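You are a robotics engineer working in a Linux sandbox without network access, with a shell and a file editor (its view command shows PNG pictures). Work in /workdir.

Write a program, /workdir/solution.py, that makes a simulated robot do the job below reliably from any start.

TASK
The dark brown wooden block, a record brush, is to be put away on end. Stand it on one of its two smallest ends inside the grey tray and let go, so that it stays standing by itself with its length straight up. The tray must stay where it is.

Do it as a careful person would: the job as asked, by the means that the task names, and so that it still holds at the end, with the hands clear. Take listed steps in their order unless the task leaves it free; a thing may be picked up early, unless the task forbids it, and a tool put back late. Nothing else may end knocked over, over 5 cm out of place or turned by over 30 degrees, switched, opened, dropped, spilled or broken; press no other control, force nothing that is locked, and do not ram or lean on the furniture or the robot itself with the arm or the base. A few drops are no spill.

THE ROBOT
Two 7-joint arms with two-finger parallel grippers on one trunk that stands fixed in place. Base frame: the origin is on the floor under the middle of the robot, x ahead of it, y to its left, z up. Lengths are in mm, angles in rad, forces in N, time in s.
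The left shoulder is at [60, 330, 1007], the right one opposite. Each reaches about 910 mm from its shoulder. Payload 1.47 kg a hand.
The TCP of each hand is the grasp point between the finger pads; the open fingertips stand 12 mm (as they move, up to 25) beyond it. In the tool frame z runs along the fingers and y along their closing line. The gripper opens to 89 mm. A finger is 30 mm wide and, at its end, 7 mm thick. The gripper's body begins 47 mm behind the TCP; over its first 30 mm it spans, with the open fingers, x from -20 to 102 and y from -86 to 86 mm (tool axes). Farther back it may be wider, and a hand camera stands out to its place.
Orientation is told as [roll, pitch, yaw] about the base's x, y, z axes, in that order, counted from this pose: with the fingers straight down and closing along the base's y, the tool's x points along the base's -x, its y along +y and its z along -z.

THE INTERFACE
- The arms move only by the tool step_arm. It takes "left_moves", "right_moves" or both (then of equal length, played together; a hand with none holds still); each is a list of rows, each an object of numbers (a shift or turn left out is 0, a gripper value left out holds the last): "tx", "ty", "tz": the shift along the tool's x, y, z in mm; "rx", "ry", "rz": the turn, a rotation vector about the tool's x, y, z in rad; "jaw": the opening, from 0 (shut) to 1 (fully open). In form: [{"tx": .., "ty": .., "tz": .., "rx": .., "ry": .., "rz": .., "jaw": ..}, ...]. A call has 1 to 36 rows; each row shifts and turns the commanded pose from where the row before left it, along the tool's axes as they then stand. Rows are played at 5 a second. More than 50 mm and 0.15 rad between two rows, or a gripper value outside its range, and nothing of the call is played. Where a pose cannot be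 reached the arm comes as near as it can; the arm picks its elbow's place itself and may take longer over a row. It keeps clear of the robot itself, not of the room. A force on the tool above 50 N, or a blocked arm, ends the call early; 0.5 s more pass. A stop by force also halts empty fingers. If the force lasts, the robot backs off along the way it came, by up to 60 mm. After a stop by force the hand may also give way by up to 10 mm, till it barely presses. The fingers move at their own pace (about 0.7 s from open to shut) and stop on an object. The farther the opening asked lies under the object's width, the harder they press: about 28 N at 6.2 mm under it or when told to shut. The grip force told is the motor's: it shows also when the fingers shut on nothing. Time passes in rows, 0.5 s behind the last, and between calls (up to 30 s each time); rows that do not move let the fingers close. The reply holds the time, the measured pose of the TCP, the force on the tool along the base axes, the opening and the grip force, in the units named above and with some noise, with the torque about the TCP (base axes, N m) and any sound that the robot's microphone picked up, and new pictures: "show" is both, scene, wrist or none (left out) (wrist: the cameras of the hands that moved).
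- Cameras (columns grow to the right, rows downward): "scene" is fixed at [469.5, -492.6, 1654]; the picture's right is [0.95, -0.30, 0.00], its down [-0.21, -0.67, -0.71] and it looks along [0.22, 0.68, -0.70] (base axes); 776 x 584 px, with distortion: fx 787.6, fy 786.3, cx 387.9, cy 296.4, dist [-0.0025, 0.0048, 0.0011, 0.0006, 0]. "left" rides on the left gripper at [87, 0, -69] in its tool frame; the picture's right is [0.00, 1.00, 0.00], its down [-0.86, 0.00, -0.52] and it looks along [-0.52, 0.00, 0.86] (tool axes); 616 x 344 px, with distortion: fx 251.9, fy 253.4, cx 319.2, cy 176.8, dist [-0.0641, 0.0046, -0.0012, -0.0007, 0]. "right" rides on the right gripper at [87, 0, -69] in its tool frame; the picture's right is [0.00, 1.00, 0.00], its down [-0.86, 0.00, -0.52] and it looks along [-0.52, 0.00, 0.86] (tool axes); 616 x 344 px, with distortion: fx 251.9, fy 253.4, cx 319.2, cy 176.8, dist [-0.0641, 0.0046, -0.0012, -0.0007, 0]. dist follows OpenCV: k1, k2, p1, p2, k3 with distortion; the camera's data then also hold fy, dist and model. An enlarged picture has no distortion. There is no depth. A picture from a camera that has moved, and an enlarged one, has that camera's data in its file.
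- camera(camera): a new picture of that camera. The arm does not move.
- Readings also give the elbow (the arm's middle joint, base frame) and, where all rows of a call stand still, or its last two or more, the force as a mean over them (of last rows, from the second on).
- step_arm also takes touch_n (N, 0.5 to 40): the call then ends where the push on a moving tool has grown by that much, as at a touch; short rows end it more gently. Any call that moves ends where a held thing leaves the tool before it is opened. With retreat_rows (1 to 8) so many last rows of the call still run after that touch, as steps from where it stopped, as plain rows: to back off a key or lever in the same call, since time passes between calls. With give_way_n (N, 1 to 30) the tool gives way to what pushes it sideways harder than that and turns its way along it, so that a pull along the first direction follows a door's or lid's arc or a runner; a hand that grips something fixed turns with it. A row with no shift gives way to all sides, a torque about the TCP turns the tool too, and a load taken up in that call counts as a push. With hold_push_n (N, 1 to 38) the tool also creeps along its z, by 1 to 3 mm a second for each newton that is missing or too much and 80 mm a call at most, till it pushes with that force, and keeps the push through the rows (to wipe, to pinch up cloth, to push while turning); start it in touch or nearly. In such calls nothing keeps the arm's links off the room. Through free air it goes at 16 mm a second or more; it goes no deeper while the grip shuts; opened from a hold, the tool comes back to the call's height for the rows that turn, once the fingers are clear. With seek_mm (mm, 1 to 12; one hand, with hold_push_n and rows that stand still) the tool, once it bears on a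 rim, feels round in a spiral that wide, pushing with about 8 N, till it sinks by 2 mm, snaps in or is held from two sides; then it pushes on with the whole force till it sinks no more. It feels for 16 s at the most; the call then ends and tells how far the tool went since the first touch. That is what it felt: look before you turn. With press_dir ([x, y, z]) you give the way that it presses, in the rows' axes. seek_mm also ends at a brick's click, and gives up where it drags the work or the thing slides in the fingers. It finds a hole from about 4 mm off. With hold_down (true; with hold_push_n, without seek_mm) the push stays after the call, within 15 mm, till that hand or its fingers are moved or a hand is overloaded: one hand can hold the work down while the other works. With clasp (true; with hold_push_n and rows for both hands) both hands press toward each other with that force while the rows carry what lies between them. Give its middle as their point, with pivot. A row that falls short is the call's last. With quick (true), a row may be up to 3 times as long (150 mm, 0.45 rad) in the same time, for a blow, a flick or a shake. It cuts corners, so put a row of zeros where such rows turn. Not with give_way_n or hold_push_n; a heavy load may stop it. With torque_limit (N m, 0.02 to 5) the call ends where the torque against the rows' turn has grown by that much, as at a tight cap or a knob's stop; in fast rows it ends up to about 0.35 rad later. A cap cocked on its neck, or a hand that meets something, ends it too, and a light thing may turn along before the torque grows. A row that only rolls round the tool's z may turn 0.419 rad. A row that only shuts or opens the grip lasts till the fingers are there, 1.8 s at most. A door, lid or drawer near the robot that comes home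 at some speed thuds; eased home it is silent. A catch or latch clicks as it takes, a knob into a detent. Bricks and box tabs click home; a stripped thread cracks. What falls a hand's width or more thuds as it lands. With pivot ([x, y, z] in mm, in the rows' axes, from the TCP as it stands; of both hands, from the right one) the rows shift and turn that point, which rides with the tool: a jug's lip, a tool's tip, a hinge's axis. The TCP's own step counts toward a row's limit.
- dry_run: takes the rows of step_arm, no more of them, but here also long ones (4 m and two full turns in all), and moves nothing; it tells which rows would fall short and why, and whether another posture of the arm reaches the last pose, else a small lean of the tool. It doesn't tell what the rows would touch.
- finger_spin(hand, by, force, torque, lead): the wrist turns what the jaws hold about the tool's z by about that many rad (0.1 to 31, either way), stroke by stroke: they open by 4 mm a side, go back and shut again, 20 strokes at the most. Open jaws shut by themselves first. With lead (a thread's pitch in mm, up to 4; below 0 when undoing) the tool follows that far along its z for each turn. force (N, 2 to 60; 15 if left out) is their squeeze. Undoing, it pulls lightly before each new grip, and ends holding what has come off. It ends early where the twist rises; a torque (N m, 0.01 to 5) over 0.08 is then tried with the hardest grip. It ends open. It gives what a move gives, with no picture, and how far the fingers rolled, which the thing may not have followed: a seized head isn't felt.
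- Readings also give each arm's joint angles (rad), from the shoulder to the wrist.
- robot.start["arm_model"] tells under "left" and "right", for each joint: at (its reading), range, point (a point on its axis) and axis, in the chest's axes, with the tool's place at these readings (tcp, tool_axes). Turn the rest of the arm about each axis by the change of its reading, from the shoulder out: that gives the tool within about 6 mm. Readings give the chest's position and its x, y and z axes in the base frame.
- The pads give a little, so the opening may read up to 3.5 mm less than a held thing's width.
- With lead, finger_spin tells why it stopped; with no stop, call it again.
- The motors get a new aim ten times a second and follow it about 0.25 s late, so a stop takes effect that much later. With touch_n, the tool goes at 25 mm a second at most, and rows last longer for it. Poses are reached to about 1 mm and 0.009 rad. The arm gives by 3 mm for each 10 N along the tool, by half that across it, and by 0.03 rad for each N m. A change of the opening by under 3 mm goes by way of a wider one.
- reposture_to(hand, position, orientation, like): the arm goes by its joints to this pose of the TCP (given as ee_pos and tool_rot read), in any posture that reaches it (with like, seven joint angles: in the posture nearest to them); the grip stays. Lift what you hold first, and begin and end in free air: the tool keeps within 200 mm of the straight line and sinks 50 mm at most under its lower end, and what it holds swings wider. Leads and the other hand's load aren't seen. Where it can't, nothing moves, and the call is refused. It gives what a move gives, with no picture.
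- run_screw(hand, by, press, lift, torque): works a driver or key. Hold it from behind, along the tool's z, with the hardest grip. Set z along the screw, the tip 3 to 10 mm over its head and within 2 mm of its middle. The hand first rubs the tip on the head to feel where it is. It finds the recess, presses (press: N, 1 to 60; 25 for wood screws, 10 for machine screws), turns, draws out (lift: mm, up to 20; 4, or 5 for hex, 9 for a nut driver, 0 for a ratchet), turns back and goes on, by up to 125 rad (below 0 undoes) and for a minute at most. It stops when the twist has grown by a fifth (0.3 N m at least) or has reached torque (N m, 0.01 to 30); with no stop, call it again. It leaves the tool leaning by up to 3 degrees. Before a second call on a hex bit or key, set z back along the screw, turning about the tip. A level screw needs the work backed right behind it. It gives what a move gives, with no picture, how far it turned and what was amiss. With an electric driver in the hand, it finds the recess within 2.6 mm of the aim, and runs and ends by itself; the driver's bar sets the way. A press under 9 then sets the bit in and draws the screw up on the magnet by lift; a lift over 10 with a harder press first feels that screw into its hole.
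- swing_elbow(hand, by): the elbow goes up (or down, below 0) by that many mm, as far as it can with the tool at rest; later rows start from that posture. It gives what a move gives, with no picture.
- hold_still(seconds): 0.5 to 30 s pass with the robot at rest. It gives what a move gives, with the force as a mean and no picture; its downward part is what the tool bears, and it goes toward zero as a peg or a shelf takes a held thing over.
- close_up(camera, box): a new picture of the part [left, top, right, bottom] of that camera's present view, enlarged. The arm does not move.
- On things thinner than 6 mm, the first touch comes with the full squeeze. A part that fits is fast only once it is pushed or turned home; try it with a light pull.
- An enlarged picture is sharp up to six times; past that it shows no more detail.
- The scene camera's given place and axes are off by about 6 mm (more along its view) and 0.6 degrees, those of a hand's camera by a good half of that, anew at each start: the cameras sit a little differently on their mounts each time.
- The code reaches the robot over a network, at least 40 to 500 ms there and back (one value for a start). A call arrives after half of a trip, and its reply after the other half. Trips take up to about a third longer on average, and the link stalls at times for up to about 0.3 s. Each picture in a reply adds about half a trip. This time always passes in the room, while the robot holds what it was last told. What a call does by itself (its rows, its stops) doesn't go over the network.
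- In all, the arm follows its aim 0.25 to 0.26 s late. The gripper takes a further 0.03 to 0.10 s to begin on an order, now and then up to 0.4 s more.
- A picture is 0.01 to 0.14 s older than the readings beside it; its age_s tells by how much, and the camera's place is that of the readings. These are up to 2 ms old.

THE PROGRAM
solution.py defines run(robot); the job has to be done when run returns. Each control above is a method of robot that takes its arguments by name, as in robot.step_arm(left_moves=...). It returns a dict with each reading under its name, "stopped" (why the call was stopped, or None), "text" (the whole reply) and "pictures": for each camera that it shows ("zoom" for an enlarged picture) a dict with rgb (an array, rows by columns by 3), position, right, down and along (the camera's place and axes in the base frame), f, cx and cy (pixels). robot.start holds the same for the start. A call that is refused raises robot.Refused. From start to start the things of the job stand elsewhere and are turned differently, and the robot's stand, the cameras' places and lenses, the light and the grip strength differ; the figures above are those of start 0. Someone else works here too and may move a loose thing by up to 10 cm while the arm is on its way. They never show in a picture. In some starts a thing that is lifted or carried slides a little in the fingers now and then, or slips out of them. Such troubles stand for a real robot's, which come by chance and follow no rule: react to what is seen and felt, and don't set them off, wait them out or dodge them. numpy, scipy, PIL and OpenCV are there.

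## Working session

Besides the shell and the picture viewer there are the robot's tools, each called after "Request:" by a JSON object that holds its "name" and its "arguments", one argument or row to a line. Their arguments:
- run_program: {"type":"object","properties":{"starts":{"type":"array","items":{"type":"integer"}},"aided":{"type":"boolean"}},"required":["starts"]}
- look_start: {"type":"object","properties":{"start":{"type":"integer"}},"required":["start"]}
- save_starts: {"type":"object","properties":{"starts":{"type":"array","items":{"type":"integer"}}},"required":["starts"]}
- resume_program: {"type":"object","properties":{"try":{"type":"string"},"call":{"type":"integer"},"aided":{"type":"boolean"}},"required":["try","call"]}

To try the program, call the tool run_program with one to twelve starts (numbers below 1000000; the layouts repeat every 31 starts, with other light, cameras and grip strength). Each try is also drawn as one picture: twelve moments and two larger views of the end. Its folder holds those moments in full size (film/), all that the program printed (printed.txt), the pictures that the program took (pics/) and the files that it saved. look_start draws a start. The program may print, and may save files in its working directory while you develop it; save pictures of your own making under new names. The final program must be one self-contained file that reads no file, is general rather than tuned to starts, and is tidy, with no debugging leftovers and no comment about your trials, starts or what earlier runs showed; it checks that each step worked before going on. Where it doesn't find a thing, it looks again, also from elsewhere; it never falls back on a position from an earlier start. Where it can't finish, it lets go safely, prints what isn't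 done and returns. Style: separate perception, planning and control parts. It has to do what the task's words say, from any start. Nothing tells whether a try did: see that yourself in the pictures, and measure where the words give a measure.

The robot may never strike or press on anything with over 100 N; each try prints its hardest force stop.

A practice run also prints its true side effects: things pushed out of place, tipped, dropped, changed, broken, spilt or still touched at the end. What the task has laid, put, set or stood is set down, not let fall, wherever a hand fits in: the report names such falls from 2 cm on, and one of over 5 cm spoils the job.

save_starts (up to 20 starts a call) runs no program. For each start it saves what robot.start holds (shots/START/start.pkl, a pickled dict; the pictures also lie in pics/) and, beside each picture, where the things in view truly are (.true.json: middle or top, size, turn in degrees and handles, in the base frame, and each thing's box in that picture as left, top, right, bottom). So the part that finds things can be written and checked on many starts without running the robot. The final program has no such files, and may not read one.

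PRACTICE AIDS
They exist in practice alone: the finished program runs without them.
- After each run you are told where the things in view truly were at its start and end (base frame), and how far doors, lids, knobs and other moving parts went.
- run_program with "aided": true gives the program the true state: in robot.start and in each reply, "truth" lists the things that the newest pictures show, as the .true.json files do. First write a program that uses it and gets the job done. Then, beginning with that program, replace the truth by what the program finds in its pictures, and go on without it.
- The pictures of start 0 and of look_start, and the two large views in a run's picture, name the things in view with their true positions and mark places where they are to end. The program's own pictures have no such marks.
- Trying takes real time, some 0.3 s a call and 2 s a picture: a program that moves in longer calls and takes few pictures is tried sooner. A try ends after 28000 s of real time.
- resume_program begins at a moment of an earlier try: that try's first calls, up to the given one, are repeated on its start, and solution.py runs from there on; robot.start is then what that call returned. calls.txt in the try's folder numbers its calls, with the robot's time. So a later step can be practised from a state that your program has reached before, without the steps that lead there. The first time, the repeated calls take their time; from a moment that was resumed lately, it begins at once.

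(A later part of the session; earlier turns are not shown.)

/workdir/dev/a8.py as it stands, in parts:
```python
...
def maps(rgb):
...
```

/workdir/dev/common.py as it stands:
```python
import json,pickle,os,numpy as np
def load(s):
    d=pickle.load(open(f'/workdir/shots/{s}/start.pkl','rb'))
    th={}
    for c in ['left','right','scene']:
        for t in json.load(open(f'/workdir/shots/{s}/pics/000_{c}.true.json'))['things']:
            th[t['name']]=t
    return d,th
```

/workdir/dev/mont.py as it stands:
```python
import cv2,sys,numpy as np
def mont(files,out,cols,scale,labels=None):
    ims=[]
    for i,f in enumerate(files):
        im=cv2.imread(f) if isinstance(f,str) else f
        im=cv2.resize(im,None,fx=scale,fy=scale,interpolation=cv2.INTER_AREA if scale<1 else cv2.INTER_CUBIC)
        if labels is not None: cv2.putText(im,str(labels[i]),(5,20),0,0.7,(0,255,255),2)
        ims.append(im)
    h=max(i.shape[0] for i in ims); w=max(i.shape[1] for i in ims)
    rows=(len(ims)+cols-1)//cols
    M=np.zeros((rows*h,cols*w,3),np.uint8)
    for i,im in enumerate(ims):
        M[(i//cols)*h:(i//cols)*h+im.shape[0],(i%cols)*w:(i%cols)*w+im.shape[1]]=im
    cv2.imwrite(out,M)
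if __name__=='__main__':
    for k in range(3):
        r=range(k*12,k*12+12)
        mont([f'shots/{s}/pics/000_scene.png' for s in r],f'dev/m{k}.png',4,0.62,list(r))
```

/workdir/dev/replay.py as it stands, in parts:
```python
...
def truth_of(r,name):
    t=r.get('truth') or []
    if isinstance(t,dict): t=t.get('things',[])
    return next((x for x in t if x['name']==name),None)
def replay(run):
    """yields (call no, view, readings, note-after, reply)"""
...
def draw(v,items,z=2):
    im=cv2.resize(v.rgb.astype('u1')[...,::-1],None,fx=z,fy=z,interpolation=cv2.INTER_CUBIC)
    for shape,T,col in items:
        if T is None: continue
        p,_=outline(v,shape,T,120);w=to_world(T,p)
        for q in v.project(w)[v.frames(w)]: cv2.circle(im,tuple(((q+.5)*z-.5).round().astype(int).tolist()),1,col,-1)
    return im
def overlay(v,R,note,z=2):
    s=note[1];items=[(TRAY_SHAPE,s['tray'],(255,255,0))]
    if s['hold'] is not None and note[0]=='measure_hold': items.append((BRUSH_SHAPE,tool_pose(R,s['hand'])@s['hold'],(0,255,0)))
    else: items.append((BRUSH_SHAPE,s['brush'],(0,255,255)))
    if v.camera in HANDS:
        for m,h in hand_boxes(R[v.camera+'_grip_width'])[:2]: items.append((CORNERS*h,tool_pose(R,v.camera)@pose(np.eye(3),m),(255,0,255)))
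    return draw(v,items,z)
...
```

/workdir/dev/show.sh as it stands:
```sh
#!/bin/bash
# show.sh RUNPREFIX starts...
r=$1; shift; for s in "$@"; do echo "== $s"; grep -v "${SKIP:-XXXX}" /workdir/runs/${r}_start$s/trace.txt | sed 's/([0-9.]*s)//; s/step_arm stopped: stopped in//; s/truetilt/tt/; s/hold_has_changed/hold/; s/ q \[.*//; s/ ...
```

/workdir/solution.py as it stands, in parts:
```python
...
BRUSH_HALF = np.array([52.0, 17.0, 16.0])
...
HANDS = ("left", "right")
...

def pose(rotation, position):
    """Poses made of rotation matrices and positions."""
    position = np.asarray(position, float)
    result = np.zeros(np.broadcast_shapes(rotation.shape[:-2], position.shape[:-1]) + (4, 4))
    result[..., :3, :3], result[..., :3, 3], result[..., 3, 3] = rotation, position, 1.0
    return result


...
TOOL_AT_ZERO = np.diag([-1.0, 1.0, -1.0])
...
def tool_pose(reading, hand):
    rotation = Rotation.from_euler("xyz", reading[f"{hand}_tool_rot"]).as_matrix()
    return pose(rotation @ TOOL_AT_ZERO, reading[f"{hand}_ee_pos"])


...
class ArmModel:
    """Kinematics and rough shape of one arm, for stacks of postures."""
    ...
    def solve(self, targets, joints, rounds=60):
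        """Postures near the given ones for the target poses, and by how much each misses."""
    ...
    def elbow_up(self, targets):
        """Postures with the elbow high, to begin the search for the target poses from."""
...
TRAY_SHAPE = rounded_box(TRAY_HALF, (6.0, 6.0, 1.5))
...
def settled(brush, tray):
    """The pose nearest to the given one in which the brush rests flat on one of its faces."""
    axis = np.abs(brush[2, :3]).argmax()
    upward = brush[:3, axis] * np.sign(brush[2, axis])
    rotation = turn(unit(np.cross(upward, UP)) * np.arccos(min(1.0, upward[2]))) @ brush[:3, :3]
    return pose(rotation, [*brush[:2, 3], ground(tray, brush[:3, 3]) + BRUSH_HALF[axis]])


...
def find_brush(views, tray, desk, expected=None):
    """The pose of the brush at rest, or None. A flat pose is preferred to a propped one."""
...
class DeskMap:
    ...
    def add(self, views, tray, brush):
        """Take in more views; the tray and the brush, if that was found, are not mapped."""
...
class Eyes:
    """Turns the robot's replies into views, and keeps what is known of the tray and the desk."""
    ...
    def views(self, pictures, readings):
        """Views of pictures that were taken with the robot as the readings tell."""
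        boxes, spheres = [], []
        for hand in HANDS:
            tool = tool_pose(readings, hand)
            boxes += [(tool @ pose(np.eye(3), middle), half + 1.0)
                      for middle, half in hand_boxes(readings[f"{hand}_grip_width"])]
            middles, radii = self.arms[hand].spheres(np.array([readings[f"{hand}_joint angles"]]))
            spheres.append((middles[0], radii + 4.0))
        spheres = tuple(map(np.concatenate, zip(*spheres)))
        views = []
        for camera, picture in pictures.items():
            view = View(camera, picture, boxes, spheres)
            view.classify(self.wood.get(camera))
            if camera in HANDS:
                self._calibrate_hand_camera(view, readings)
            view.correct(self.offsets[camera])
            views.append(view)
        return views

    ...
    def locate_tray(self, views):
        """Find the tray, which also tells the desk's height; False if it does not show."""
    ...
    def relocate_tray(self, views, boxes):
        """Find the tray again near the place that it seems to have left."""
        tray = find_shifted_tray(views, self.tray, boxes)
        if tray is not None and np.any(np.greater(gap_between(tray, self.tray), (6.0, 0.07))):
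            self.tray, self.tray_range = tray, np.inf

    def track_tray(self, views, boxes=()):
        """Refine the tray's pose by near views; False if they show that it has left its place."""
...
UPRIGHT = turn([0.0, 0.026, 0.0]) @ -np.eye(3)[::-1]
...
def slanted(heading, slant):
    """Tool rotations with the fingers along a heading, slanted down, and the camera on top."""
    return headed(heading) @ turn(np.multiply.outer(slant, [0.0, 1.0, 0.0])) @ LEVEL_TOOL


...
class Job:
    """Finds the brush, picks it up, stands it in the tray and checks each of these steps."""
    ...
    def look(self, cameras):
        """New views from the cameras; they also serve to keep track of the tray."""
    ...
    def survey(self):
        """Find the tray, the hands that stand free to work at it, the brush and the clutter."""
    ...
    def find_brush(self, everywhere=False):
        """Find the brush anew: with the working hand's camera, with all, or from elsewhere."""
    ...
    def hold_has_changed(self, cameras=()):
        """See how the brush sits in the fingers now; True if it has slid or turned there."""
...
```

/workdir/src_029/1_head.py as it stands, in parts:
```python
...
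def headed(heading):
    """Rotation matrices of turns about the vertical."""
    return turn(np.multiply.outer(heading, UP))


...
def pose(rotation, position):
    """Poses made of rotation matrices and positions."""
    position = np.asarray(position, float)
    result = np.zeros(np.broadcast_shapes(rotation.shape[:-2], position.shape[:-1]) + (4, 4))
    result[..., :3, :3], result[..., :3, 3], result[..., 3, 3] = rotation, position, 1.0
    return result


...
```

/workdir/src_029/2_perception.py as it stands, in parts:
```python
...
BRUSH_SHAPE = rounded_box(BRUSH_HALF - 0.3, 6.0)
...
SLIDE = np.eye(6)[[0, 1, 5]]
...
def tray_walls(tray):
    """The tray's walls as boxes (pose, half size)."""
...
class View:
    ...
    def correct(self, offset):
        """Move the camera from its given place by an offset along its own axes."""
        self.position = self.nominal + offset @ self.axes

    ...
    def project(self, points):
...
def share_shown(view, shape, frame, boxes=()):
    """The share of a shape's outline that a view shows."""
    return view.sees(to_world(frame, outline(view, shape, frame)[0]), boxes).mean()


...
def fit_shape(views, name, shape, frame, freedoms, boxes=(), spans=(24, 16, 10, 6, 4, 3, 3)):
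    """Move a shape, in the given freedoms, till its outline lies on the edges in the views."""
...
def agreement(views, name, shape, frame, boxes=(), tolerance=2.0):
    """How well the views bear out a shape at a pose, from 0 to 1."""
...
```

Request:
{"name": "run_program", "arguments": {
  "starts": [168,136],
  "aided": true
}}

```text
start 168: the program ran to its end; ended at 319 s after 134 calls; force stops 0; side effects: none; picture: runs/030_start168/film.png
truly, at the start (base frame, mm): record brush middle [684.0, -296.0, 866.0], turned -13.0 degrees; recycling tray middle [670.0, 0.0, 865.0], turned 0.0 degrees; stapler arm middle [630.0, 189.0, 891.0], turned to -0.0 degrees (shut 0.0, open 9.0); stapler middle [630.0, 190.0, 866.0], turned -90.0 degrees
truly, at the end (base frame, mm): record brush middle [670.0, -3.0, 906.0], turned 122.0 degrees; recycling tray middle [670.0, 0.0, 865.0], turned 0.0 degrees; stapler arm middle [630.0, 189.0, 891.0], turned to -0.0 degrees (shut 0.0, open 9.0); stapler middle [630.0, 190.0, 866.0], turned -90.0 degrees; cash box right latch middle [849.0, 257.0, 907.0], turned to 0.2 degrees (shut 0.0, open 100.0); tape dispenser middle [630.0, 400.0, 886.0], turned -90.0 degrees; cash box lid middle [939.0, 330.0, 928.0], turned to -0.2 degrees (shut 0.0, open 100.0); cash box left latch middle [849.0, 403.0, 907.0], turned to 0.2 degrees (shut 0.0, open 100.0)
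truly, parts that move: stapler arm turns from 0 (shut) to 9 (open) degrees: -0 at the start, -0 to -0 on the way, -0 at the end; cash box right latch turns from 0 (shut) to 100 (open) degrees: 0.2 at the start, 0.2 to 0.2 on the way, 0.2 at the end; cash box lid turns from 0 (shut) to 100 (open) degrees: -0.2 at the start, -0.2 to -0.2 on the way, -0.2 at the end; cash box left latch turns from 0 (shut) to 100 (open) degrees: 0.2 at the start, 0.2 to 0.2 on the way, 0.2 at the end
Trying again: it found no way there; nothing moved
Trying again: the hand did not get round the brush
Trying again: the hand did not get round the brush
Done: the brush stands on end in the tray.

start 136: the program ran to its end; ended at 79 s after 46 calls; force stops 0; side effects: none; picture: runs/030_start136/film.png
truly, at the start (base frame, mm): record brush middle [846.0, -77.0, 866.0], turned 104.0 degrees; recycling tray middle [686.0, 120.0, 865.0], turned 45.0 degrees; stapler arm middle [524.0, 225.0, 891.0], turned to -0.0 degrees (shut 0.0, open 9.0); stapler middle [523.0, 226.0, 866.0], turned -45.0 degrees; tape dispenser middle [375.0, 375.0, 886.0], turned -45.0 degrees; ink pad middle [262.0, 474.0, 856.0], turned -45.0 degrees
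truly, at the end (base frame, mm): record brush middle [684.0, 120.0, 906.0], turned 21.0 degrees; recycling tray middle [686.0, 120.0, 865.0], turned 45.0 degrees; stapler arm middle [524.0, 225.0, 891.0], turned to -0.0 degrees (shut 0.0, open 9.0); stapler middle [523.0, 226.0, 866.0], turned -45.0 degrees; cash box right latch middle [631.0, 429.0, 907.0], turned to 0.2 degrees (shut 0.0, open 100.0); tape dispenser middle [375.0, 375.0, 886.0], turned -45.0 degrees
truly, parts that move: stapler arm turns from 0 (shut) to 9 (open) degrees: -0 at the start, -0 to -0 on the way, -0 at the end; cash box lid turns from 0 (shut) to 100 (open) degrees: -0.2 at the start, -0.2 to -0.2 on the way, -0.2 at the end; cash box right latch turns from 0 (shut) to 100 (open) degrees: 0.2 at the start, 0.2 to 0.2 on the way, 0.2 at the end; cash box left latch turns from 0 (shut) to 100 (open) degrees: 0.2 at the start, 0.2 to 0.2 on the way, 0.2 at the end
Done: the brush stands on end in the tray.
```

```bash
cd /workdir && dev/show.sh 030 168 | head -70; cat dev/room.py; cat dev/t3.py
```

```text
== 168
#0 survey : [ 683. -297.5 863.4] yaw 167 el 0.0 | err [-1. -1.5 -2.6] yaw 0.2 tt 0 tray [ 1.1 -1.3 -2.6]
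#0 grasp : left d 14.0 h 29.7 sl 32.0 area 709 skew 12 open 89 slack 31 gap 89.0
#4 find_brush : [ 665.5 -285.8 893.2] yaw -154 el -68.1 | err [-18.5 10.2 27.2] yaw 39.3 tt 0 tray [ 2.8 3.1 -2.6]
#4 grasp : left d 14.0 h 28.9 sl 88.0 area 747 skew 0 open 89 slack 29 gap 64.5
#6 find_brush : [ 665.5 -286.1 893.1] yaw -153 el -68.1 | err [-18.5 9.9 27.1] yaw 39.8 tt 0 tray [ 2.9 3.2 -2.6]
#6 grasp : left d 22.0 h 38.1 sl 70.0 area 519 skew 0 open 89 slack 24 gap 92.4
#10 find_brush : [ 683.8 -295.5 863.4] yaw 167 el 0.0 | err [-0.2 0.5 -2.6] yaw -0.2 tt 0 tray [ 2.9 3.2 -2.6]
#10 grasp : left d 14.0 h 29.7 sl 32.0 area 709 skew 12 open 89 slack 33 gap 97.3
#14 find_brush : [ 665.3 -285.5 893.6] yaw -156 el -68.3 | err [-18.7 10.5 27.6] yaw 37.1 tt 0 tray [ 2.7 3. -2.6]
#14 grasp : left d 22.0 h 38.1 sl 70.0 area 519 skew 0 open 89 slack 25 gap 101.6
#18 find_brush : [ 683.8 -295.9 863.4] yaw 167 el 0.0 | err [-0.2 0.1 -2.6] yaw -0.1 tt 0 tray [ 2.7 3. -2.6]
#18 grasp : left d 14.0 h 29.7 sl 32.0 area 709 skew 12 open 89 slack 32 gap 68.5
#22 find_brush : [ 665.6 -285.4 893.7] yaw -156 el -68.1 | err [-18.4 10.6 27.7] yaw 37.2 tt 0 tray [ 3. 2.8 -2.6]
#22 grasp : left d 22.0 h 38.1 sl 70.0 area 519 skew 0 open 89 slack 24 gap 92.1
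#26 find_brush : [ 684.3 -295.8 863.4] yaw 167 el 0.0 | err [ 0.3 0.2 -2.6] yaw 0.0 tt 0 tray [ 3. 2.8 -2.6]
#26 grasp : left d 14.0 h 29.7 sl 32.0 area 709 skew 12 open 89 slack 32 gap 68.8
#30 find_brush : [ 665.3 -285.6 893.8] yaw -160 el -68.9 | err [-18.7 10.4 27.8] yaw 33.3 tt 0 tray [ 2.8 3.1 -2.6]
#30 grasp : left d 22.0 h 38.1 sl 70.0 area 519 skew 0 open 89 slack 25 gap 101.3
#34 find_brush : [ 684.1 -296. 863.4] yaw 167 el 0.0 | err [ 0.1 0. -2.6] yaw -0.1 tt 0 tray [ 2.8 3.1 -2.6]
#34 grasp : left d 14.0 h 29.7 sl 32.0 area 709 skew 12 open 89 slack 32 gap 68.7
#38 find_brush : [ 665.3 -285.4 893.4] yaw -158 el -68.7 | err [-18.7 10.6 27.4] yaw 35.4 tt 0 tray [ 2.3 2.1 -2.6]
#38 grasp : left d 22.0 h 38.1 sl 70.0 area 519 skew 0 open 89 slack 27 gap 86.3
#42 find_brush : [ 684.3 -296. 863.4] yaw 167 el 0.0 | err [ 0.3 0. -2.6] yaw -0.2 tt 0 tray [ 2.3 2.1 -2.6]
#42 grasp : left d 14.0 h 29.7 sl 32.0 area 709 skew 12 open 89 slack 32 gap 68.7
#46 find_brush : [ 665.6 -285.6 893.5] yaw -156 el -68.3 | err [-18.4 10.4 27.5] yaw 37.4 tt 0 tray [ 3. 2.8 -2.6]
#46 grasp : left d 22.0 h 38.1 sl 70.0 area 519 skew 0 open 89 slack 23 gap 92.5
#50 find_brush : [ 683.7 -295.8 863.4] yaw 167 el 0.0 | err [-0.3 0.2 -2.6] yaw 0.0 tt 0 tray [ 3. 2.8 -2.6]
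#50 grasp : left d 14.0 h 29.7 sl 32.0 area 709 skew 12 open 89 slack 32 gap 68.6
#54 find_brush : [ 665.5 -285.3 893.5] yaw -158 el -68.8 | err [-18.5 10.7 27.5] yaw 35.4 tt 0 tray [ 2.9 3.1 -2.6]
#56 find_brush : [ 665.5 -285.4 893.4] yaw -157 el -68.8 | err [-18.5 10.6 27.4] yaw 36.4 tt 0 tray [ 2.8 3. -2.6]
#56 grasp : left d 22.0 h 38.1 sl 70.0 area 519 skew 0 open 89 slack 25 gap 89.5
#60 find_brush : [ 683.6 -295.6 863.4] yaw 167 el 0.0 | err [-0.4 0.4 -2.6] yaw -0.1 tt 0 tray [ 2.8 3. -2.6]
#60 grasp : left d 14.0 h 29.7 sl 32.0 area 709 skew 12 open 89 slack 33 gap 68.3
#64 find_brush : [ 665.6 -284.9 893.6] yaw -157 el -68.5 | err [-18.4 11.1 27.6] yaw 35.7 tt 0 tray [ 2.9 3.3 -2.6]
#64 grasp : left d 22.0 h 38.1 sl 70.0 area 519 skew 0 open 89 slack 26 gap 88.2
#68 find_brush : [ 683.8 -296.1 863.4] yaw 167 el 0.0 | err [-0.2 -0.1 -2.6] yaw -0.1 tt 0 tray [ 2.9 3.3 -2.6]
#68 grasp : left d 14.0 h 29.7 sl 32.0 area 709 skew 12 open 89 slack 32 gap 68.7
#72 find_brush : [ 664.8 -285.3 895.4] yaw -160 el -68.0 | err [-19.2 10.7 29.4] yaw 33.4 tt 0 tray [ 2.9 3.1 -2.6]
#72 grasp : left d 22.0 h 38.1 sl 70.0 area 519 skew 0 open 89 slack 27 gap 85.7
#76 find_brush : [ 683.6 -295.7 863.4] yaw 167 el 0.0 | err [-0.4 0.3 -2.6] yaw -0.2 tt 0 tray [ 2.9 3.1 -2.6]
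#76 grasp : left d 14.0 h 29.7 sl 32.0 area 709 skew 12 open 89 slack 33 gap 68.1
#80 find_brush : [ 665.4 -285.4 893.5] yaw -155 el -68.2 | err [-18.6 10.6 27.5] yaw 37.8 tt 0 tray [ 2.6 3. -2.6]
#80 grasp : left d 22.0 h 38.1 sl 70.0 area 519 skew 0 open 89 slack 23 gap 31.8
#84 find_brush : [ 683.7 -296.1 863.4] yaw 167 el 0.0 | err [-0.3 -0.1 -2.6] yaw 0.0 tt 0 tray [ 2.6 3. -2.6]
#84 grasp : left d 14.0 h 29.7 sl 32.0 area 709 skew 6 open 89 slack 27 gap 32.0
#88 find_brush : [ 665.3 -285.4 893.5] yaw -155 el -67.9 | err [-18.7 10.6 27.5] yaw 38.3 tt 0 tray [ 2.9 3.6 -2.6]
#88 grasp : left d 22.0 h 38.1 sl 70.0 area 519 skew 0 open 89 slack 23 gap 32.2
#92 find_brush : [ 684. -296. 863.4] yaw 167 el 0.0 | err [-0. -0. -2.6] yaw -0.0 tt 0 tray [ 2.9 5.7 -2.6]
#92 grasp : left d 14.0 h 29.7 sl 32.0 area 709 skew 6 open 89 slack 27 gap 32.1
#96 find_brush : [ 665.5 -285.4 892.9] yaw -156 el -68.6 | err [-18.5 10.6 26.9] yaw 36.7 tt 0 tray [ 2.8 2.8 -2.6]
#96 grasp : left d 22.0 h 38.1 sl 70.0 area 519 skew 0 open 89 slack 24 gap 30.6
#100 find_brush : [ 684.2 -296.2 863.4] yaw 167 el 0.0 | err [ 0.2 -0.2 -2.6] yaw -0.1 tt 0 tray [ 2.8 2.8 -2.6]
#100 grasp : left d 14.0 h 29.7 sl 32.0 area 709 skew 6 open 89 slack 27 gap 32.2
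#104 find_brush : [ 685.2 -298.2 863.4] yaw 167 el 0.0 | err [ 1.2 -2.2 -2.6] yaw 0.2 tt 0 tray [ 2.4 3. -2.6]
#106 find_brush : [ 685.2 -298.3 863.4] yaw 167 el 0.0 | err [ 1.2 -2.3 -2.6] yaw 0.2 tt 0 tray [ 2.4 3.1 -2.6]
#106 grasp : left d 14.0 h 29.7 sl 32.0 area 709 skew 6 open 89 slack 24 gap 33.4
#109 find_brush : [ 683.7 -296.2 867.5] yaw 167 el 0.0 | err [-0.3 -0.2 1.5] yaw -0.0 tt 0 tray [0.7 0.2 1.5]
#109 grasp : left d 14.0 h 29.7 sl 32.0 area 709 skew 6 open 89 slack 28 gap 35.2
#114 straddle : True z 880.3
#116 choose_carry : upright True goal [664.1 11. 945.8] head -58 slack 125 z [ 916.2 1027.2]
#120 hold : False [rough 0.7 axis -0.4] w 33.9 d 15.4 h 29.8 sl 32.0 [ 684.8 -297.8 902. ] yaw -19 el -0.0 | err [-0.2 0.2 1. ] yaw -0.9 tt 0 tray [0.7 0.2 1.5]
#125 hold : False [rough 0.3 axis -0.6] w 33.9 d 15.3 h 29.7 sl 32.0 [670.1 -2. 988.8] yaw 133 el -88.7 | err [-0.9 1. 0.8] yaw -27.4 tt 89 tray [-0.6 2.4 1.5]
#129 hold : False [rough -1.2 axis -1.1] w 33.9 d 15.3 h 29.3 sl 32.0 [670.6 -1.8 906.7] yaw 131 el -88.8 | err [-0.4 1.2 0.7] yaw -27.2 tt 89 tray [-0.3 1.7 1.5]
#129 lower : True [670.6 -1.8 906.7] yaw 131 el -88.8 | err [-0.4 1.2 0.7] yaw -27.2 tt 89
#133 find_brush : [669.3 0.1 907.5] yaw -48 el -90.0 | err [-0.7 3.1 1.5] yaw 9.7 tt 90 tray [-0.3 1.7 1.5]
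import sys;sys.path.insert(0,'/workdir')
from solution import *
# dev only: the room in the tray's frame (x, y, z spans with z over the floor)
SPANS={'wall':((-420,900),(-550,-430),(0,2200)),'frame':((-465,-415),(-550,-420),(0,2200)),'foam':((-280,15),(-430,-385),(985,1600))}
def boxes(t):
    T=pose(headed(np.radians(t['yaw'])),[*t['centre'][:2],0]);out={}
    for k,s in SPANS.items():
        s=np.array(s,float);out[k]=(T@pose(np.eye(3),s.mean(1)),(s[:,1]-s[:,0])/2)
    return out
def gaps(bx,pts,r=0):
    return {k:(box_distance(to_local(f,pts),h)-r).min() for k,(f,h) in bx.items()}
if __name__=='__main__':
    from common import load
    from mont import mont
    ims=[];L=[13,44,75,106,55,25,62,93]
    for s in L:
        d,th=load(s);v=View('scene',d['pictures']['scene'],[],None);im=d['pictures']['scene']['rgb'][...,::-1].copy()
        for (k,(f,h)),c in zip(boxes(th['recycling tray']).items(),((255,0,0),(0,0,255),(0,255,0))):
            if k=='wall': continue
            p=to_world(f,box_points(h,12.));p=p[v.frames(p)]
            for q in v.project(p).astype(int): cv2.circle(im,tuple(q.tolist()),1,c,-1)
        ims.append(im)
    mont(ims,'m5.png',4,0.64,L)
import sys,time;sys.path.insert(0,'/workdir')
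from solution import *
from common import load
from mont import mont
np.set_printoptions(precision=1,suppress=True,linewidth=200)
def yawerr(T,y): return round(float((np.degrees(np.arctan2(T[1,0],T[0,0]))-y+90)%180-90),1)
def start(s):
    d,th=load(s);eyes=Eyes({h:ArmModel(d,h) for h in HANDS});V=eyes.views(d['pictures'],d)
    if not eyes.locate_tray(V): return d,th,eyes,V,None
    hands=[h for h in HANDS if np.ptp(bearing(eyes.arms[h].shoulder,np.array([tool_pose(d,h)[:3,3],eyes.tray[:3,3]])))<np.radians(50)];V=[v for v in V if v.camera in('scene',*hands)]
    B=find_brush(V,eyes.tray,eyes.desk);eyes.desk.add(V,eyes.tray,B)
    return d,th,eyes,V,B
def deskpic(eyes):
    m=eyes.desk;h=(m.room<0).sum(2);im=np.zeros((150,150,3),'u1');im[m.inland>0]=(0,60,0);im[(m.inland>0)&m.empty[:,:,0]]=(0,110,0);im[h>0]=cv2.applyColorMap((h*19).astype('u1'),cv2.COLORMAP_JET)[h>0]
    for T,hf in((eyes.tray,TRAY_HALF),):
        i=m._index(to_world(T,box_points(hf,4))).round().astype(int);im[i[0],i[1]]=255
    return im[::-1,::-1].copy()
if __name__=='__main__':
  ims=[];ET=[];EB=[]
  R=range(int(sys.argv[1]),int(sys.argv[2]))
  for s in R:
    t0=time.time();d,th,eyes,V,B=start(s);t=th['recycling tray'];b=th['record brush']
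    if eyes.tray is None: print(s,'NO TRAY');continue
    T=eyes.tray;ET.append(np.r_[T[:3,3]-t['centre'],yawerr(T,t['yaw'])]);ims.append(deskpic(eyes))
    if B is None: print(s,'NO BRUSH');continue
    EB.append(np.r_[B[:3,3]-b['centre'],yawerr(B,b['yaw'])]);sc=agreement(V,'brush',BRUSH_SHAPE,B,tray_walls(T))
    if np.abs(ET[-1]).max()>10 or np.abs(EB[-1]).max()>12 or sc<.6 or abs(B[2,0])>.05: print(s,ET[-1],EB[-1],round(sc,2),round(B[2,0],2),round(time.time()-t0,1))
  print(np.mean(ET,0),np.std(ET,0),np.mean(EB,0),np.std(EB,0),time.time()-t0)
  mont(ims[:32],'m4.png',8,1.5,list(R))
```

```bash
cd /workdir/dev && cat > t54.py <<'E'
from replay import *
eyes,out,L=replay('030_start168')
for n0 in (3,9,13):
    sel=[o for o in out if o[0] in (n0,n0+1)];V=[o[1] for o in sel];s=sel[0][3][1];tray=s['tray']
    for v in V: v.correct(s['offsets'][v.camera])
    t=truth_of(sel[0][4],'record brush') or truth_of(sel[1][4],'record brush');B=pose(headed(np.radians(t['yaw'])),np.array(t['centre'])-[0,0,2.6])
    F=fit_shape(V,'brush',BRUSH_SHAPE,B,SLIDE,tray_walls(tray))
    print(n0,[ (round(agreement(V,'brush',BRUSH_SHAPE,b),2),[round(agreement([v],'brush',BRUSH_SHAPE,b),2) for v in V],[round(share_shown(v,BRUSH_SHAPE,b),2) for v in V]) for b in (F,s['brush'])])
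    if n0==3:
        ims=[]
        for v in V:
            c=v.project(B[None,:3,3])[0];im=draw(v,[(BRUSH_SHAPE,F,(0,255,0)),(BRUSH_SHAPE,s['brush'],(0,0,255))],4)
            m=cv2.resize((v.maps['brush']*255).astype('u1'),None,fx=4,fy=4);m=np.dstack([m]*3)
            x,y=(c*4).astype(int);f=lambda a:np.pad(a,((250,250),(250,250),(0,0)))[y:y+500,x:x+500]
            ims+= [np.clip(f(im)*1.4,0,255).astype('u1'),f(m)]
        mont(ims,'m5.png',4,0.8)
E
python t54.py; cd ../runs/029_start136/pics; python - <<'E'
import sys;sys.path.insert(0,'/workdir/dev')
from mont import mont
f=['099_left','100_scene','104_left','105_scene','108_left','109_scene','114_left','119_left','124_left','130_scene','131_left','132_right']
mont([x+'.png' for x in f],'/workdir/dev/m4.png',4,0.6,f)
E
```

```text
3 [(np.float64(0.61), [np.float64(0.27), np.float64(0.89)], [np.float64(1.0), np.float64(1.0)]), (np.float64(0.65), [np.float64(0.55), np.float64(0.69)], [np.float64(1.0), np.float64(1.0)])]
9 [(np.float64(0.79), [np.float64(0.65), np.float64(0.87)], [np.float64(1.0), np.float64(0.76)]), (np.float64(0.79), [np.float64(0.65), np.float64(0.87)], [np.float64(1.0), np.float64(0.76)])]
13 [(np.float64(0.62), [np.float64(0.29), np.float64(0.89)], [np.float64(1.0), np.float64(1.0)]), (np.float64(0.72), [np.float64(0.63), np.float64(0.73)], [np.float64(1.0), np.float64(1.0)])]
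```

View /workdir/dev/m5.png

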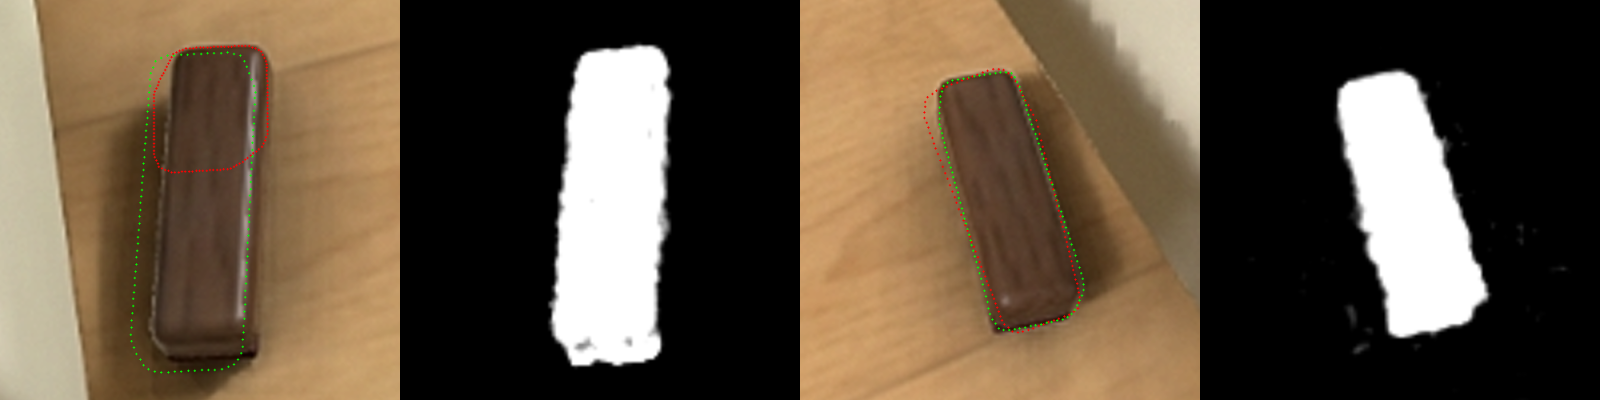

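View /workdir/dev/m4.png

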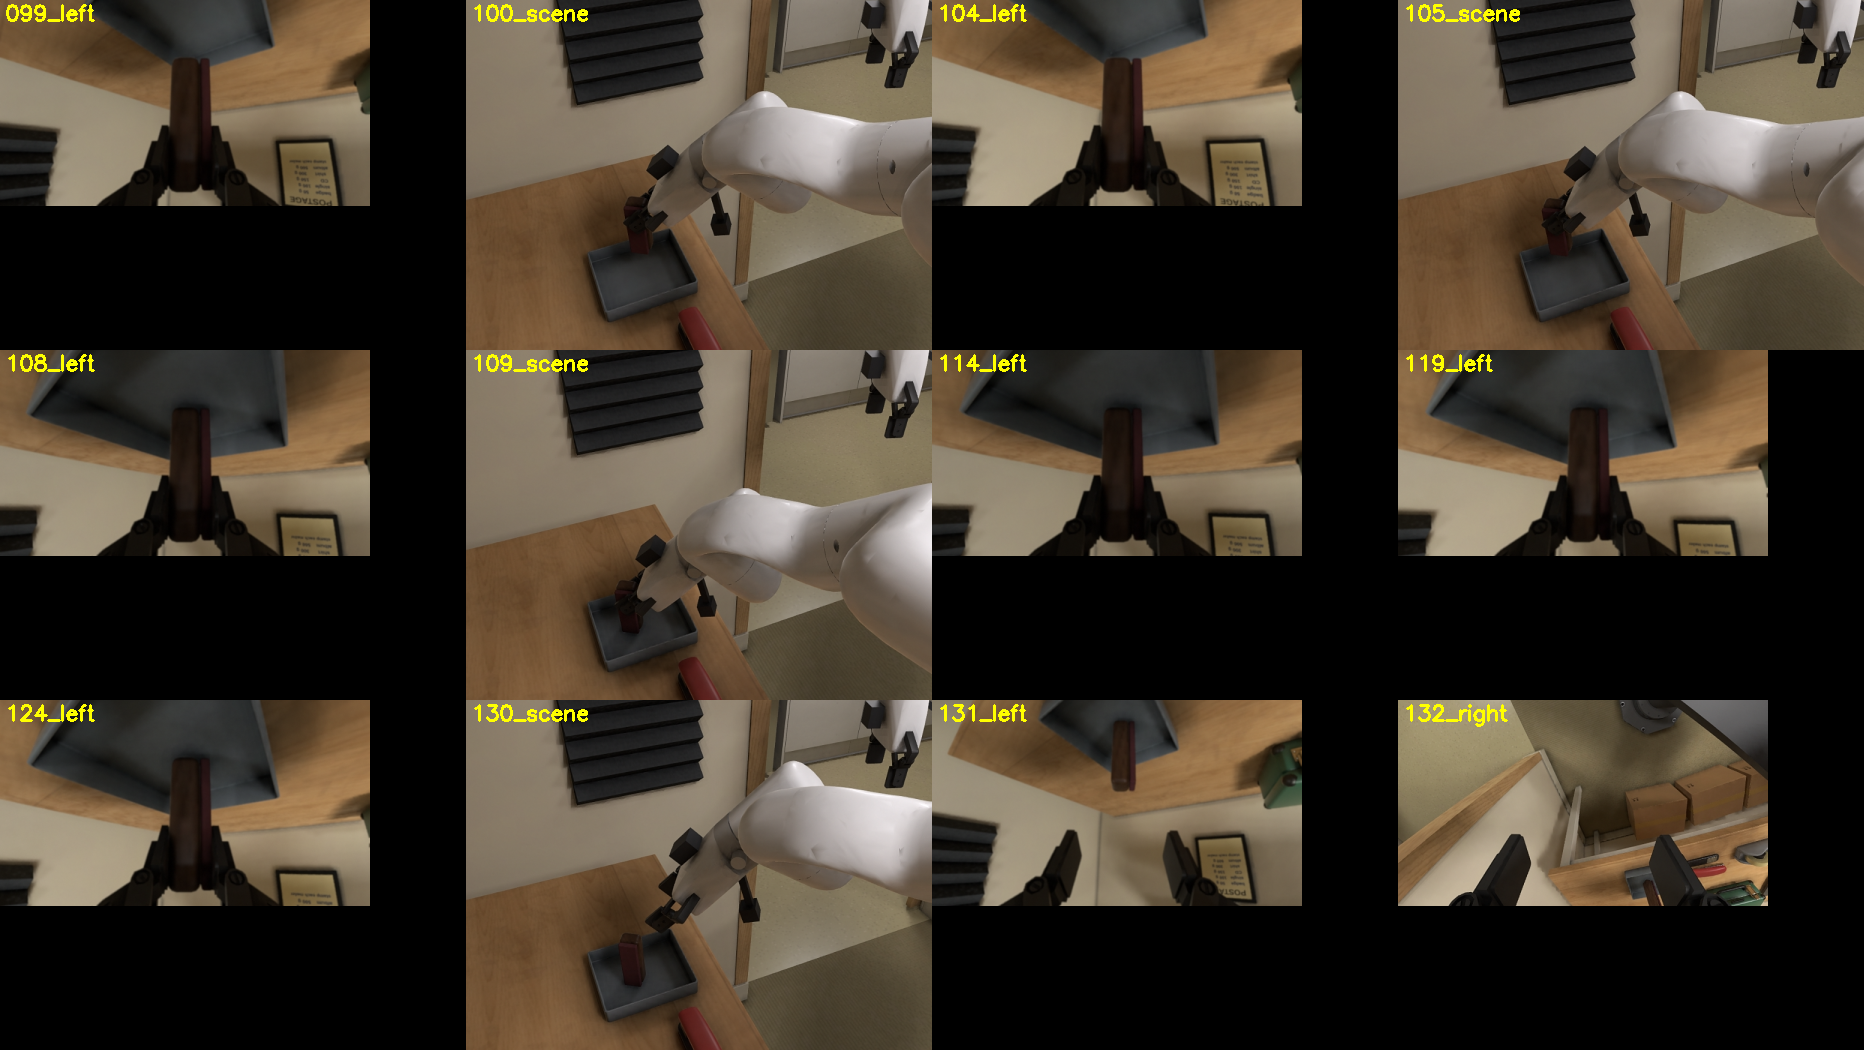

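Request:
{"name": "save_starts", "arguments": {
  "starts": [136,168]
}}

```text
shots/136: start.pkl, pics/000_scene.true.json, pics/000_right.true.json, pics/000_left.true.json
shots/168: start.pkl, pics/000_scene.true.json, pics/000_right.true.json, pics/000_left.true.json
```

```bash
cd /workdir/dev && cat common.py && cat > rebuild.py <<'E'
"""readings rebuilt from the pictures of a clean run"""
import sys,json,glob,pickle,os;sys.path.insert(0,'/workdir')
from solution import *
from common import load
def pics(run):
    out=[]
    for f in sorted(glob.glob(f'/workdir/runs/{run}/pics/*.json')):
        if 'true' in f: continue
        n,c=os.path.basename(f)[:-5].split('_');p=json.load(open(f));p['rgb']=cv2.imread(f[:-4]+'png')[...,::-1].copy();out.append((int(n),c,p))
    return out
def cam(p): return pose(np.array([p['right'],p['down'],p['along']]).T,p['position'])
def put(R,d,arms,hand,p,opening):
    M=np.linalg.inv(tool_pose(d,hand))@cam(d['pictures'][hand]);T=cam(p)@np.linalg.inv(M)
    u,_,vt=np.linalg.svd(T[:3,:3]);T[:3,:3]=u@vt
    R[hand+'_ee_pos']=T[:3,3].tolist();R[hand+'_tool_rot']=Rotation.from_matrix(T[:3,:3]@TOOL_AT_ZERO).as_euler('xyz').tolist()
    q,m=arms[hand].solve(T[None],arms[hand].elbow_up(T[None]));R[hand+'_joint angles']=q[0].tolist();R[hand+'_grip_width']=opening
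E
cat > t55.py <<'E'
from rebuild import *
from replay import draw,mont
np.set_printoptions(precision=1,suppress=True,linewidth=200)
d,th=load(136);arms={h:ArmModel(d,h) for h in HANDS};eyes=Eyes(arms);V=eyes.views(d['pictures'],d);eyes.locate_tray(V);B=find_brush(V,eyes.tray,eyes.desk);eyes.desk.add(V,eyes.tray,B)
P={n:(c,p) for n,c,p in pics('029_start136') if n};R=dict(d);t=th['recycling tray']['centre']
print(eyes.tray[:3,3]-t,eyes.wood,eyes.offsets)
ims=[]
for ns,op in [((7,8,9),89),((13,),89),((19,),89),((30,31,32),34),((37,38,39),89),((43,),89),((49,),89),((75,76,77),70),((82,),89),((88,),89),((99,100),34),((104,105),34),((108,109,110),34),((114,115,116),34),((119,120,121),34),((124,125,126),34),((130,131,132),70),((133,134,135),70)]:
    for n in ns:
        c,p=P[n]
        if c in HANDS: put(R,d,arms,c,p,op if c=='left' else 89)
    V=eyes.views({P[n][0]:P[n][1] for n in ns},R)
    load_=[(tool_pose(R,'left')@pose(slanted(0.,np.radians(38)).T@np.eye(3),[0,0,0])@pose(np.eye(3),[25,0,-10]),BRUSH_HALF)] if op==34 and ns[0]>40 else []
    ok=eyes.track_tray(V,load_)
    if not ok: eyes.relocate_tray(V,load_)
    print(ns,ok,eyes.tray[:3,3]-t,[(v.camera,round(share_shown(v,TRAY_SHAPE,eyes.tray,load_),2),round(agreement([v],'tray',TRAY_SHAPE,eyes.tray,load_),2)) for v in V])
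    if ns[0] in(108,130):
        for v in V[:2]:
            if v.camera=='left': ims+=[draw(v,[(TRAY_SHAPE,eyes.tray,(255,255,0))],1),np.dstack([(v.maps['tray']*255).astype('u1'),(v.maps['desk']*255).astype('u1'),(v.maps['brush']*255).astype('u1')])]
    if ns[0]>=130:
        e=pose(headed(0.)@UPRIGHT,[686,120,906]);b=find_brush(V,eyes.tray,eyes.desk,e);print('  brush',b[:3,3],b[2,0],[round(agreement([v],'brush',BRUSH_SHAPE,b,tray_walls(eyes.tray)),2) for v in V])
        f=fit_shape(V,'brush',BRUSH_SHAPE,settled(b,eyes.tray),SLIDE,tray_walls(eyes.tray));print('  flat',f[:3,3],[round(agreement([v],'brush',BRUSH_SHAPE,f,tray_walls(eyes.tray)),2) for v in V])
        if ns[0]==130: ims+=[draw(v,[(BRUSH_SHAPE,b,(0,0,255)),(BRUSH_SHAPE,f,(0,255,0))],2)[a:a+344,c:c+616] for v,(a,c) in zip(V[:2],((650,250),(0,300)))]
mont(ims,'m5.png',2,1)
E
python t55.py
```

```text
import json,pickle,os,numpy as np
def load(s):
    d=pickle.load(open(f'/workdir/shots/{s}/start.pkl','rb'))
    th={}
    for c in ['left','right','scene']:
        for t in json.load(open(f'/workdir/shots/{s}/pics/000_{c}.true.json'))['things']:
            th[t['name']]=t
    return d,th
[-4.2  1.  -0.1] {'scene': array([ 0.3, -0.4,  4.5], dtype=float32), 'right': array([ 0.3, -0.4,  4.9], dtype=float32), 'left': array([ 0.3, -0.4,  4.7], dtype=float32)} {'scene': array([-3. , -0.3,  0.4]), 'left': array([ 0.3, -0.3, -3.9]), 'right': array([-1.3,  0.2,  6.6])}
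(7, 8, 9) True [-0.1 -0.5 -0.1] [('scene', np.float64(1.0), np.float64(0.9)), ('left', np.float64(0.14), np.float64(0.46)), ('right', np.float64(0.58), np.float64(0.83))]
(13,) True [-0.1 -0.5 -0.1] [('left', np.float64(0.0), 0.0)]
(19,) True [-0.1 -0.5 -0.1] [('left', np.float64(0.0), 0.0)]
(30, 31, 32) True [-1.5  2.   1.9] [('scene', np.float64(1.0), np.float64(0.89)), ('left', np.float64(0.76), np.float64(0.87)), ('right', np.float64(0.56), np.float64(0.67))]
(37, 38, 39) True [-1.4  2.8  1.9] [('scene', np.float64(0.21), np.float64(0.65)), ('left', np.float64(0.53), np.float64(0.78)), ('right', np.float64(0.56), np.float64(0.6))]
(43,) True [-1.4  2.8  1.9] [('left', np.float64(0.16), np.float64(0.51))]
(49,) True [-1.4  2.8  1.9] [('left', np.float64(0.07), 0.0)]
(75, 76, 77) True [-1.4  2.8  1.9] [('scene', np.float64(0.17), np.float64(0.58)), ('left', np.float64(0.21), np.float64(0.61)), ('right', np.float64(0.56), np.float64(0.6))]
(82,) True [-1.4  2.8  1.9] [('left', np.float64(0.0), 0.0)]
(88,) True [-1.4  2.8  1.9] [('left', np.float64(0.0), 0.0)]
(99, 100) True [-2.2  1.1  1.9] [('left', np.float64(0.37), np.float64(0.72)), ('scene', np.float64(0.86), np.float64(0.87))]
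(104, 105) True [-2.6  1.   1.9] [('left', np.float64(0.31), np.float64(0.7)), ('scene', np.float64(0.9), np.float64(0.86))]
(108, 109, 110) True [-0.5  0.9  1.9] [('left', np.float64(0.52), np.float64(0.82)), ('scene', np.float64(0.72), np.float64(0.81)), ('right', np.float64(0.47), np.float64(0.7))]
(114, 115, 116) True [-1.   1.   1.9] [('left', np.float64(0.51), np.float64(0.82)), ('scene', np.float64(0.73), np.float64(0.82)), ('right', np.float64(0.47), np.float64(0.71))]
(119, 120, 121) True [-0.8  0.7  1.9] [('left', np.float64(0.56), np.float64(0.8)), ('scene', np.float64(0.72), np.float64(0.82)), ('right', np.float64(0.48), np.float64(0.75))]
(124, 125, 126) True [-0.7  0.9  1.9] [('left', np.float64(0.56), np.float64(0.8)), ('scene', np.float64(0.72), np.float64(0.82)), ('right', np.float64(0.48), np.float64(0.73))]
(130, 131, 132) True [-0.7  0.9  1.9] [('scene', np.float64(0.96), np.float64(0.66)), ('left', np.float64(0.58), np.float64(0.62)), ('right', np.float64(0.57), np.float64(0.49))]
  brush [691.8 133.  907.9] -0.9999999999999997 [np.float64(0.86), np.float64(0.85), np.float64(0.69)]
  flat [691.8 133.  907.9] [np.float64(0.86), np.float64(0.85), np.float64(0.69)]
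(133, 134, 135) True [-0.7  0.9  1.9] [('scene', np.float64(0.96), np.float64(0.66)), ('left', np.float64(0.58), np.float64(0.62)), ('right', np.float64(0.57), np.float64(0.49))]
  brush [691.7 133.  907.9] -0.9999999999999996 [np.float64(0.88), np.float64(0.85), np.float64(0.68)]
  flat [691.7 133.  907.9] [np.float64(0.88), np.float64(0.85), np.float64(0.68)]
```

```bash
cd /workdir/dev && cat > t56.py <<'E'
from rebuild import *
from replay import draw,mont
import solution
np.set_printoptions(precision=1,suppress=True,linewidth=200)
d,th=load(136);t=th['recycling tray']['centre']
class Rb: start=d
job=Job(Rb);job.survey();job.hand='left';P={n:(c,p) for n,c,p in pics('029_start136') if n};cur={}
def pictures(cams):
    out={}
    for c in cams:
        n=next((n for n in cur['ns'] if P[n][0]==c),None)
        if n is None: print('   (no picture',c,')');continue
        out[c]=P[n][1]
        if c in HANDS: put(job.body.readings,d,job.arms,c,P[n][1],cur['op'] if c=='left' else 89)
    return out
job.body.pictures=pictures;job.body.close_up=lambda c,box:{c:P[cur['ns'][-1]][1]}
tt=Eyes.track_tray
def track(self,V,b=()):
    r=tt(self,V,b);cur['V']=V;print('   track',r,[(v.camera,round(share_shown(v,TRAY_SHAPE,self.tray,b),2),round(agreement([v],'tray',TRAY_SHAPE,self.tray,b),2)) for v in V]) if not r else 0;return r
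Eyes.track_tray=track
S=[('all',(7,8,9),89),('one',(13,),89),('str',(19,),89),('hold',(24,25,26),34),('all',(30,31,32),89),('all',(37,38,39),89),('one',(43,),89),('str',(49,),89),('hold',(54,55,56),34),('hold',(59,60,61),34),('hold',(64,65,66),34),('hold',(70,71),34),('all',(75,76,77),70),('one',(82,),89),('str',(88,),89),
 ('hold',(93,94,95),32),('hold',(99,100,101),32),('hold',(104,105,106),32),('hold',(108,109,110,111),32),('hold',(114,115,116,117),32),('hold',(119,120,121,122),32),('hold',(124,125,126,127),32),('all',(130,131,132),70),('all',(133,134,135),70),('one',(140,141,142),70)]
ims=[]
for k,ns,op in S:
    cur.update(ns=ns,op=op)
    for n in ns:
        if P[n][0]=='left': put(job.body.readings,d,job.arms,'left',P[n][1],op)
    tool=job.body.tool('left');x=''
    if k in('all','one'):
        if job.hold is not None and ns[0]!=30: job.brush=last@job.hold
        job.hold=None;job.find_brush(everywhere=k=='all');B=job.brush
    if k=='str':
        job.look(['left']);B=job.brush;h=np.arctan2(tool[1,2],tool[0,2]);c=tool[:3,3]+((B[:3,3]-tool[:3,3])@headed(h)[:,0])*headed(h)[:,0];c[2]=B[2,3]
        job.hold=np.linalg.inv(tool)@pose(headed(h),c)
    if k=='hold':
        x=job.hold_has_changed(['scene'] if len(ns)==3 or ns[0] in(114,119) else []);B=tool@job.hold;last=tool
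    print(k,ns,x,'tray',job.eyes.tray[:3,3]-t,'%.1f'%np.degrees(np.arctan2(job.eyes.tray[1,0],job.eyes.tray[0,0])),'brush',B[:3,3],'el %.1f'%np.degrees(np.arcsin(np.clip(B[2,0],-1,1))))
    if ns[0] in(82,104,108,124,130,140):
        v=next(v for v in cur['V'] if v.camera=='left');ims.append(np.clip(draw(v,[(TRAY_SHAPE,job.eyes.tray,(255,255,0)),(BRUSH_SHAPE,B,(0,255,0))],1)*1.5,0,255).astype('u1'))
mont(ims,'m5.png',3,1)
E
python t56.py 2>&1 | sed 's/np.float64//g'
```

```text
all (7, 8, 9)  tray [-0.1 -0.5 -0.1] 43.8 brush [843.6 -75.  865.9] el 0.0
one (13,)  tray [ 2.2  2.  -2. ] 43.8 brush [844.7 -74.4 864. ] el 0.0
str (19,)  tray [ 2.2  2.  -2. ] 43.8 brush [844.7 -74.4 864. ] el 0.0
hold (24, 25, 26) True tray [ 2.2  2.  -2. ] 43.8 brush [860.6 -72.  899.7] el 0.0
all (30, 31, 32)  tray [-1.   2.7 -2. ] 44.8 brush [842.7 108.9 864. ] el 0.0
all (37, 38, 39)  tray [-0.4  2.4 -2. ] 44.8 brush [841.3 107.1 864. ] el 0.0
one (43,)  tray [-0.4  2.4 -2. ] 44.8 brush [841.  108.5 864. ] el 0.0
str (49,)  tray [-0.4  2.4 -2. ] 44.8 brush [841.  108.5 864. ] el 0.0
hold (54, 55, 56) True tray [-0.4  2.4 -2. ] 44.8 brush [851.4 104.  874.2] el 0.1
hold (59, 60, 61) False tray [-0.4  2.4 -2. ] 44.8 brush [851.2 104.2 879.5] el 0.1
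hold (64, 65, 66) False tray [-0.4  2.4 -2. ] 44.8 brush [869.5  83.6 879.7] el 0.0
hold (70, 71) False tray [-0.4  2.4 -2. ] 44.8 brush [869.1  84.6 860.7] el 0.1
all (75, 76, 77)  tray [-0.4  2.4 -2. ] 44.8 brush [867.2  83.9 864. ] el -0.0
one (82,)  tray [-0.4  2.4 -2. ] 44.8 brush [866.7  85.  864. ] el 0.0
str (88,)  tray [-0.4  2.4 -2. ] 44.8 brush [866.7  85.  864. ] el 0.0
hold (93, 94, 95) False tray [-0.4  2.4 -2. ] 44.8 brush [866.7  86.5 940.5] el -0.5
hold (99, 100, 101) False tray [ 4.5  4.5 -2. ] 46.9 brush [681.2 116.9 978.3] el -88.8
hold (104, 105, 106) False tray [ 4.5  4.5 -2. ] 46.9 brush [698.9 128.5 978. ] el -88.7
hold (108, 109, 110, 111) True tray [-0.6  1.5 -2. ] 44.9 brush [699.3 128.3 906.8] el -88.6
hold (114, 115, 116, 117) False tray [-1.   1.6 -2. ] 44.9 brush [698.6 128.3 908.8] el -88.6
hold (119, 120, 121, 122) False tray [-0.5  0.9 -2. ] 44.8 brush [694.6 133.1 907.9] el -88.3
hold (124, 125, 126, 127) False tray [-0.5  1.1 -2. ] 44.9 brush [695.1 133.2 907.5] el -88.4
all (130, 131, 132)  tray [-0.5  1.1 -2. ] 44.9 brush [693.9 133.9 904. ] el -90.0
all (133, 134, 135)  tray [-0.5  1.1 -2. ] 44.9 brush [693.8 133.9 904. ] el -90.0
one (140, 141, 142)  tray [-3.4  0.7 -0.1] 44.9 brush [692.9 133.8 905.9] el -90.0
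```

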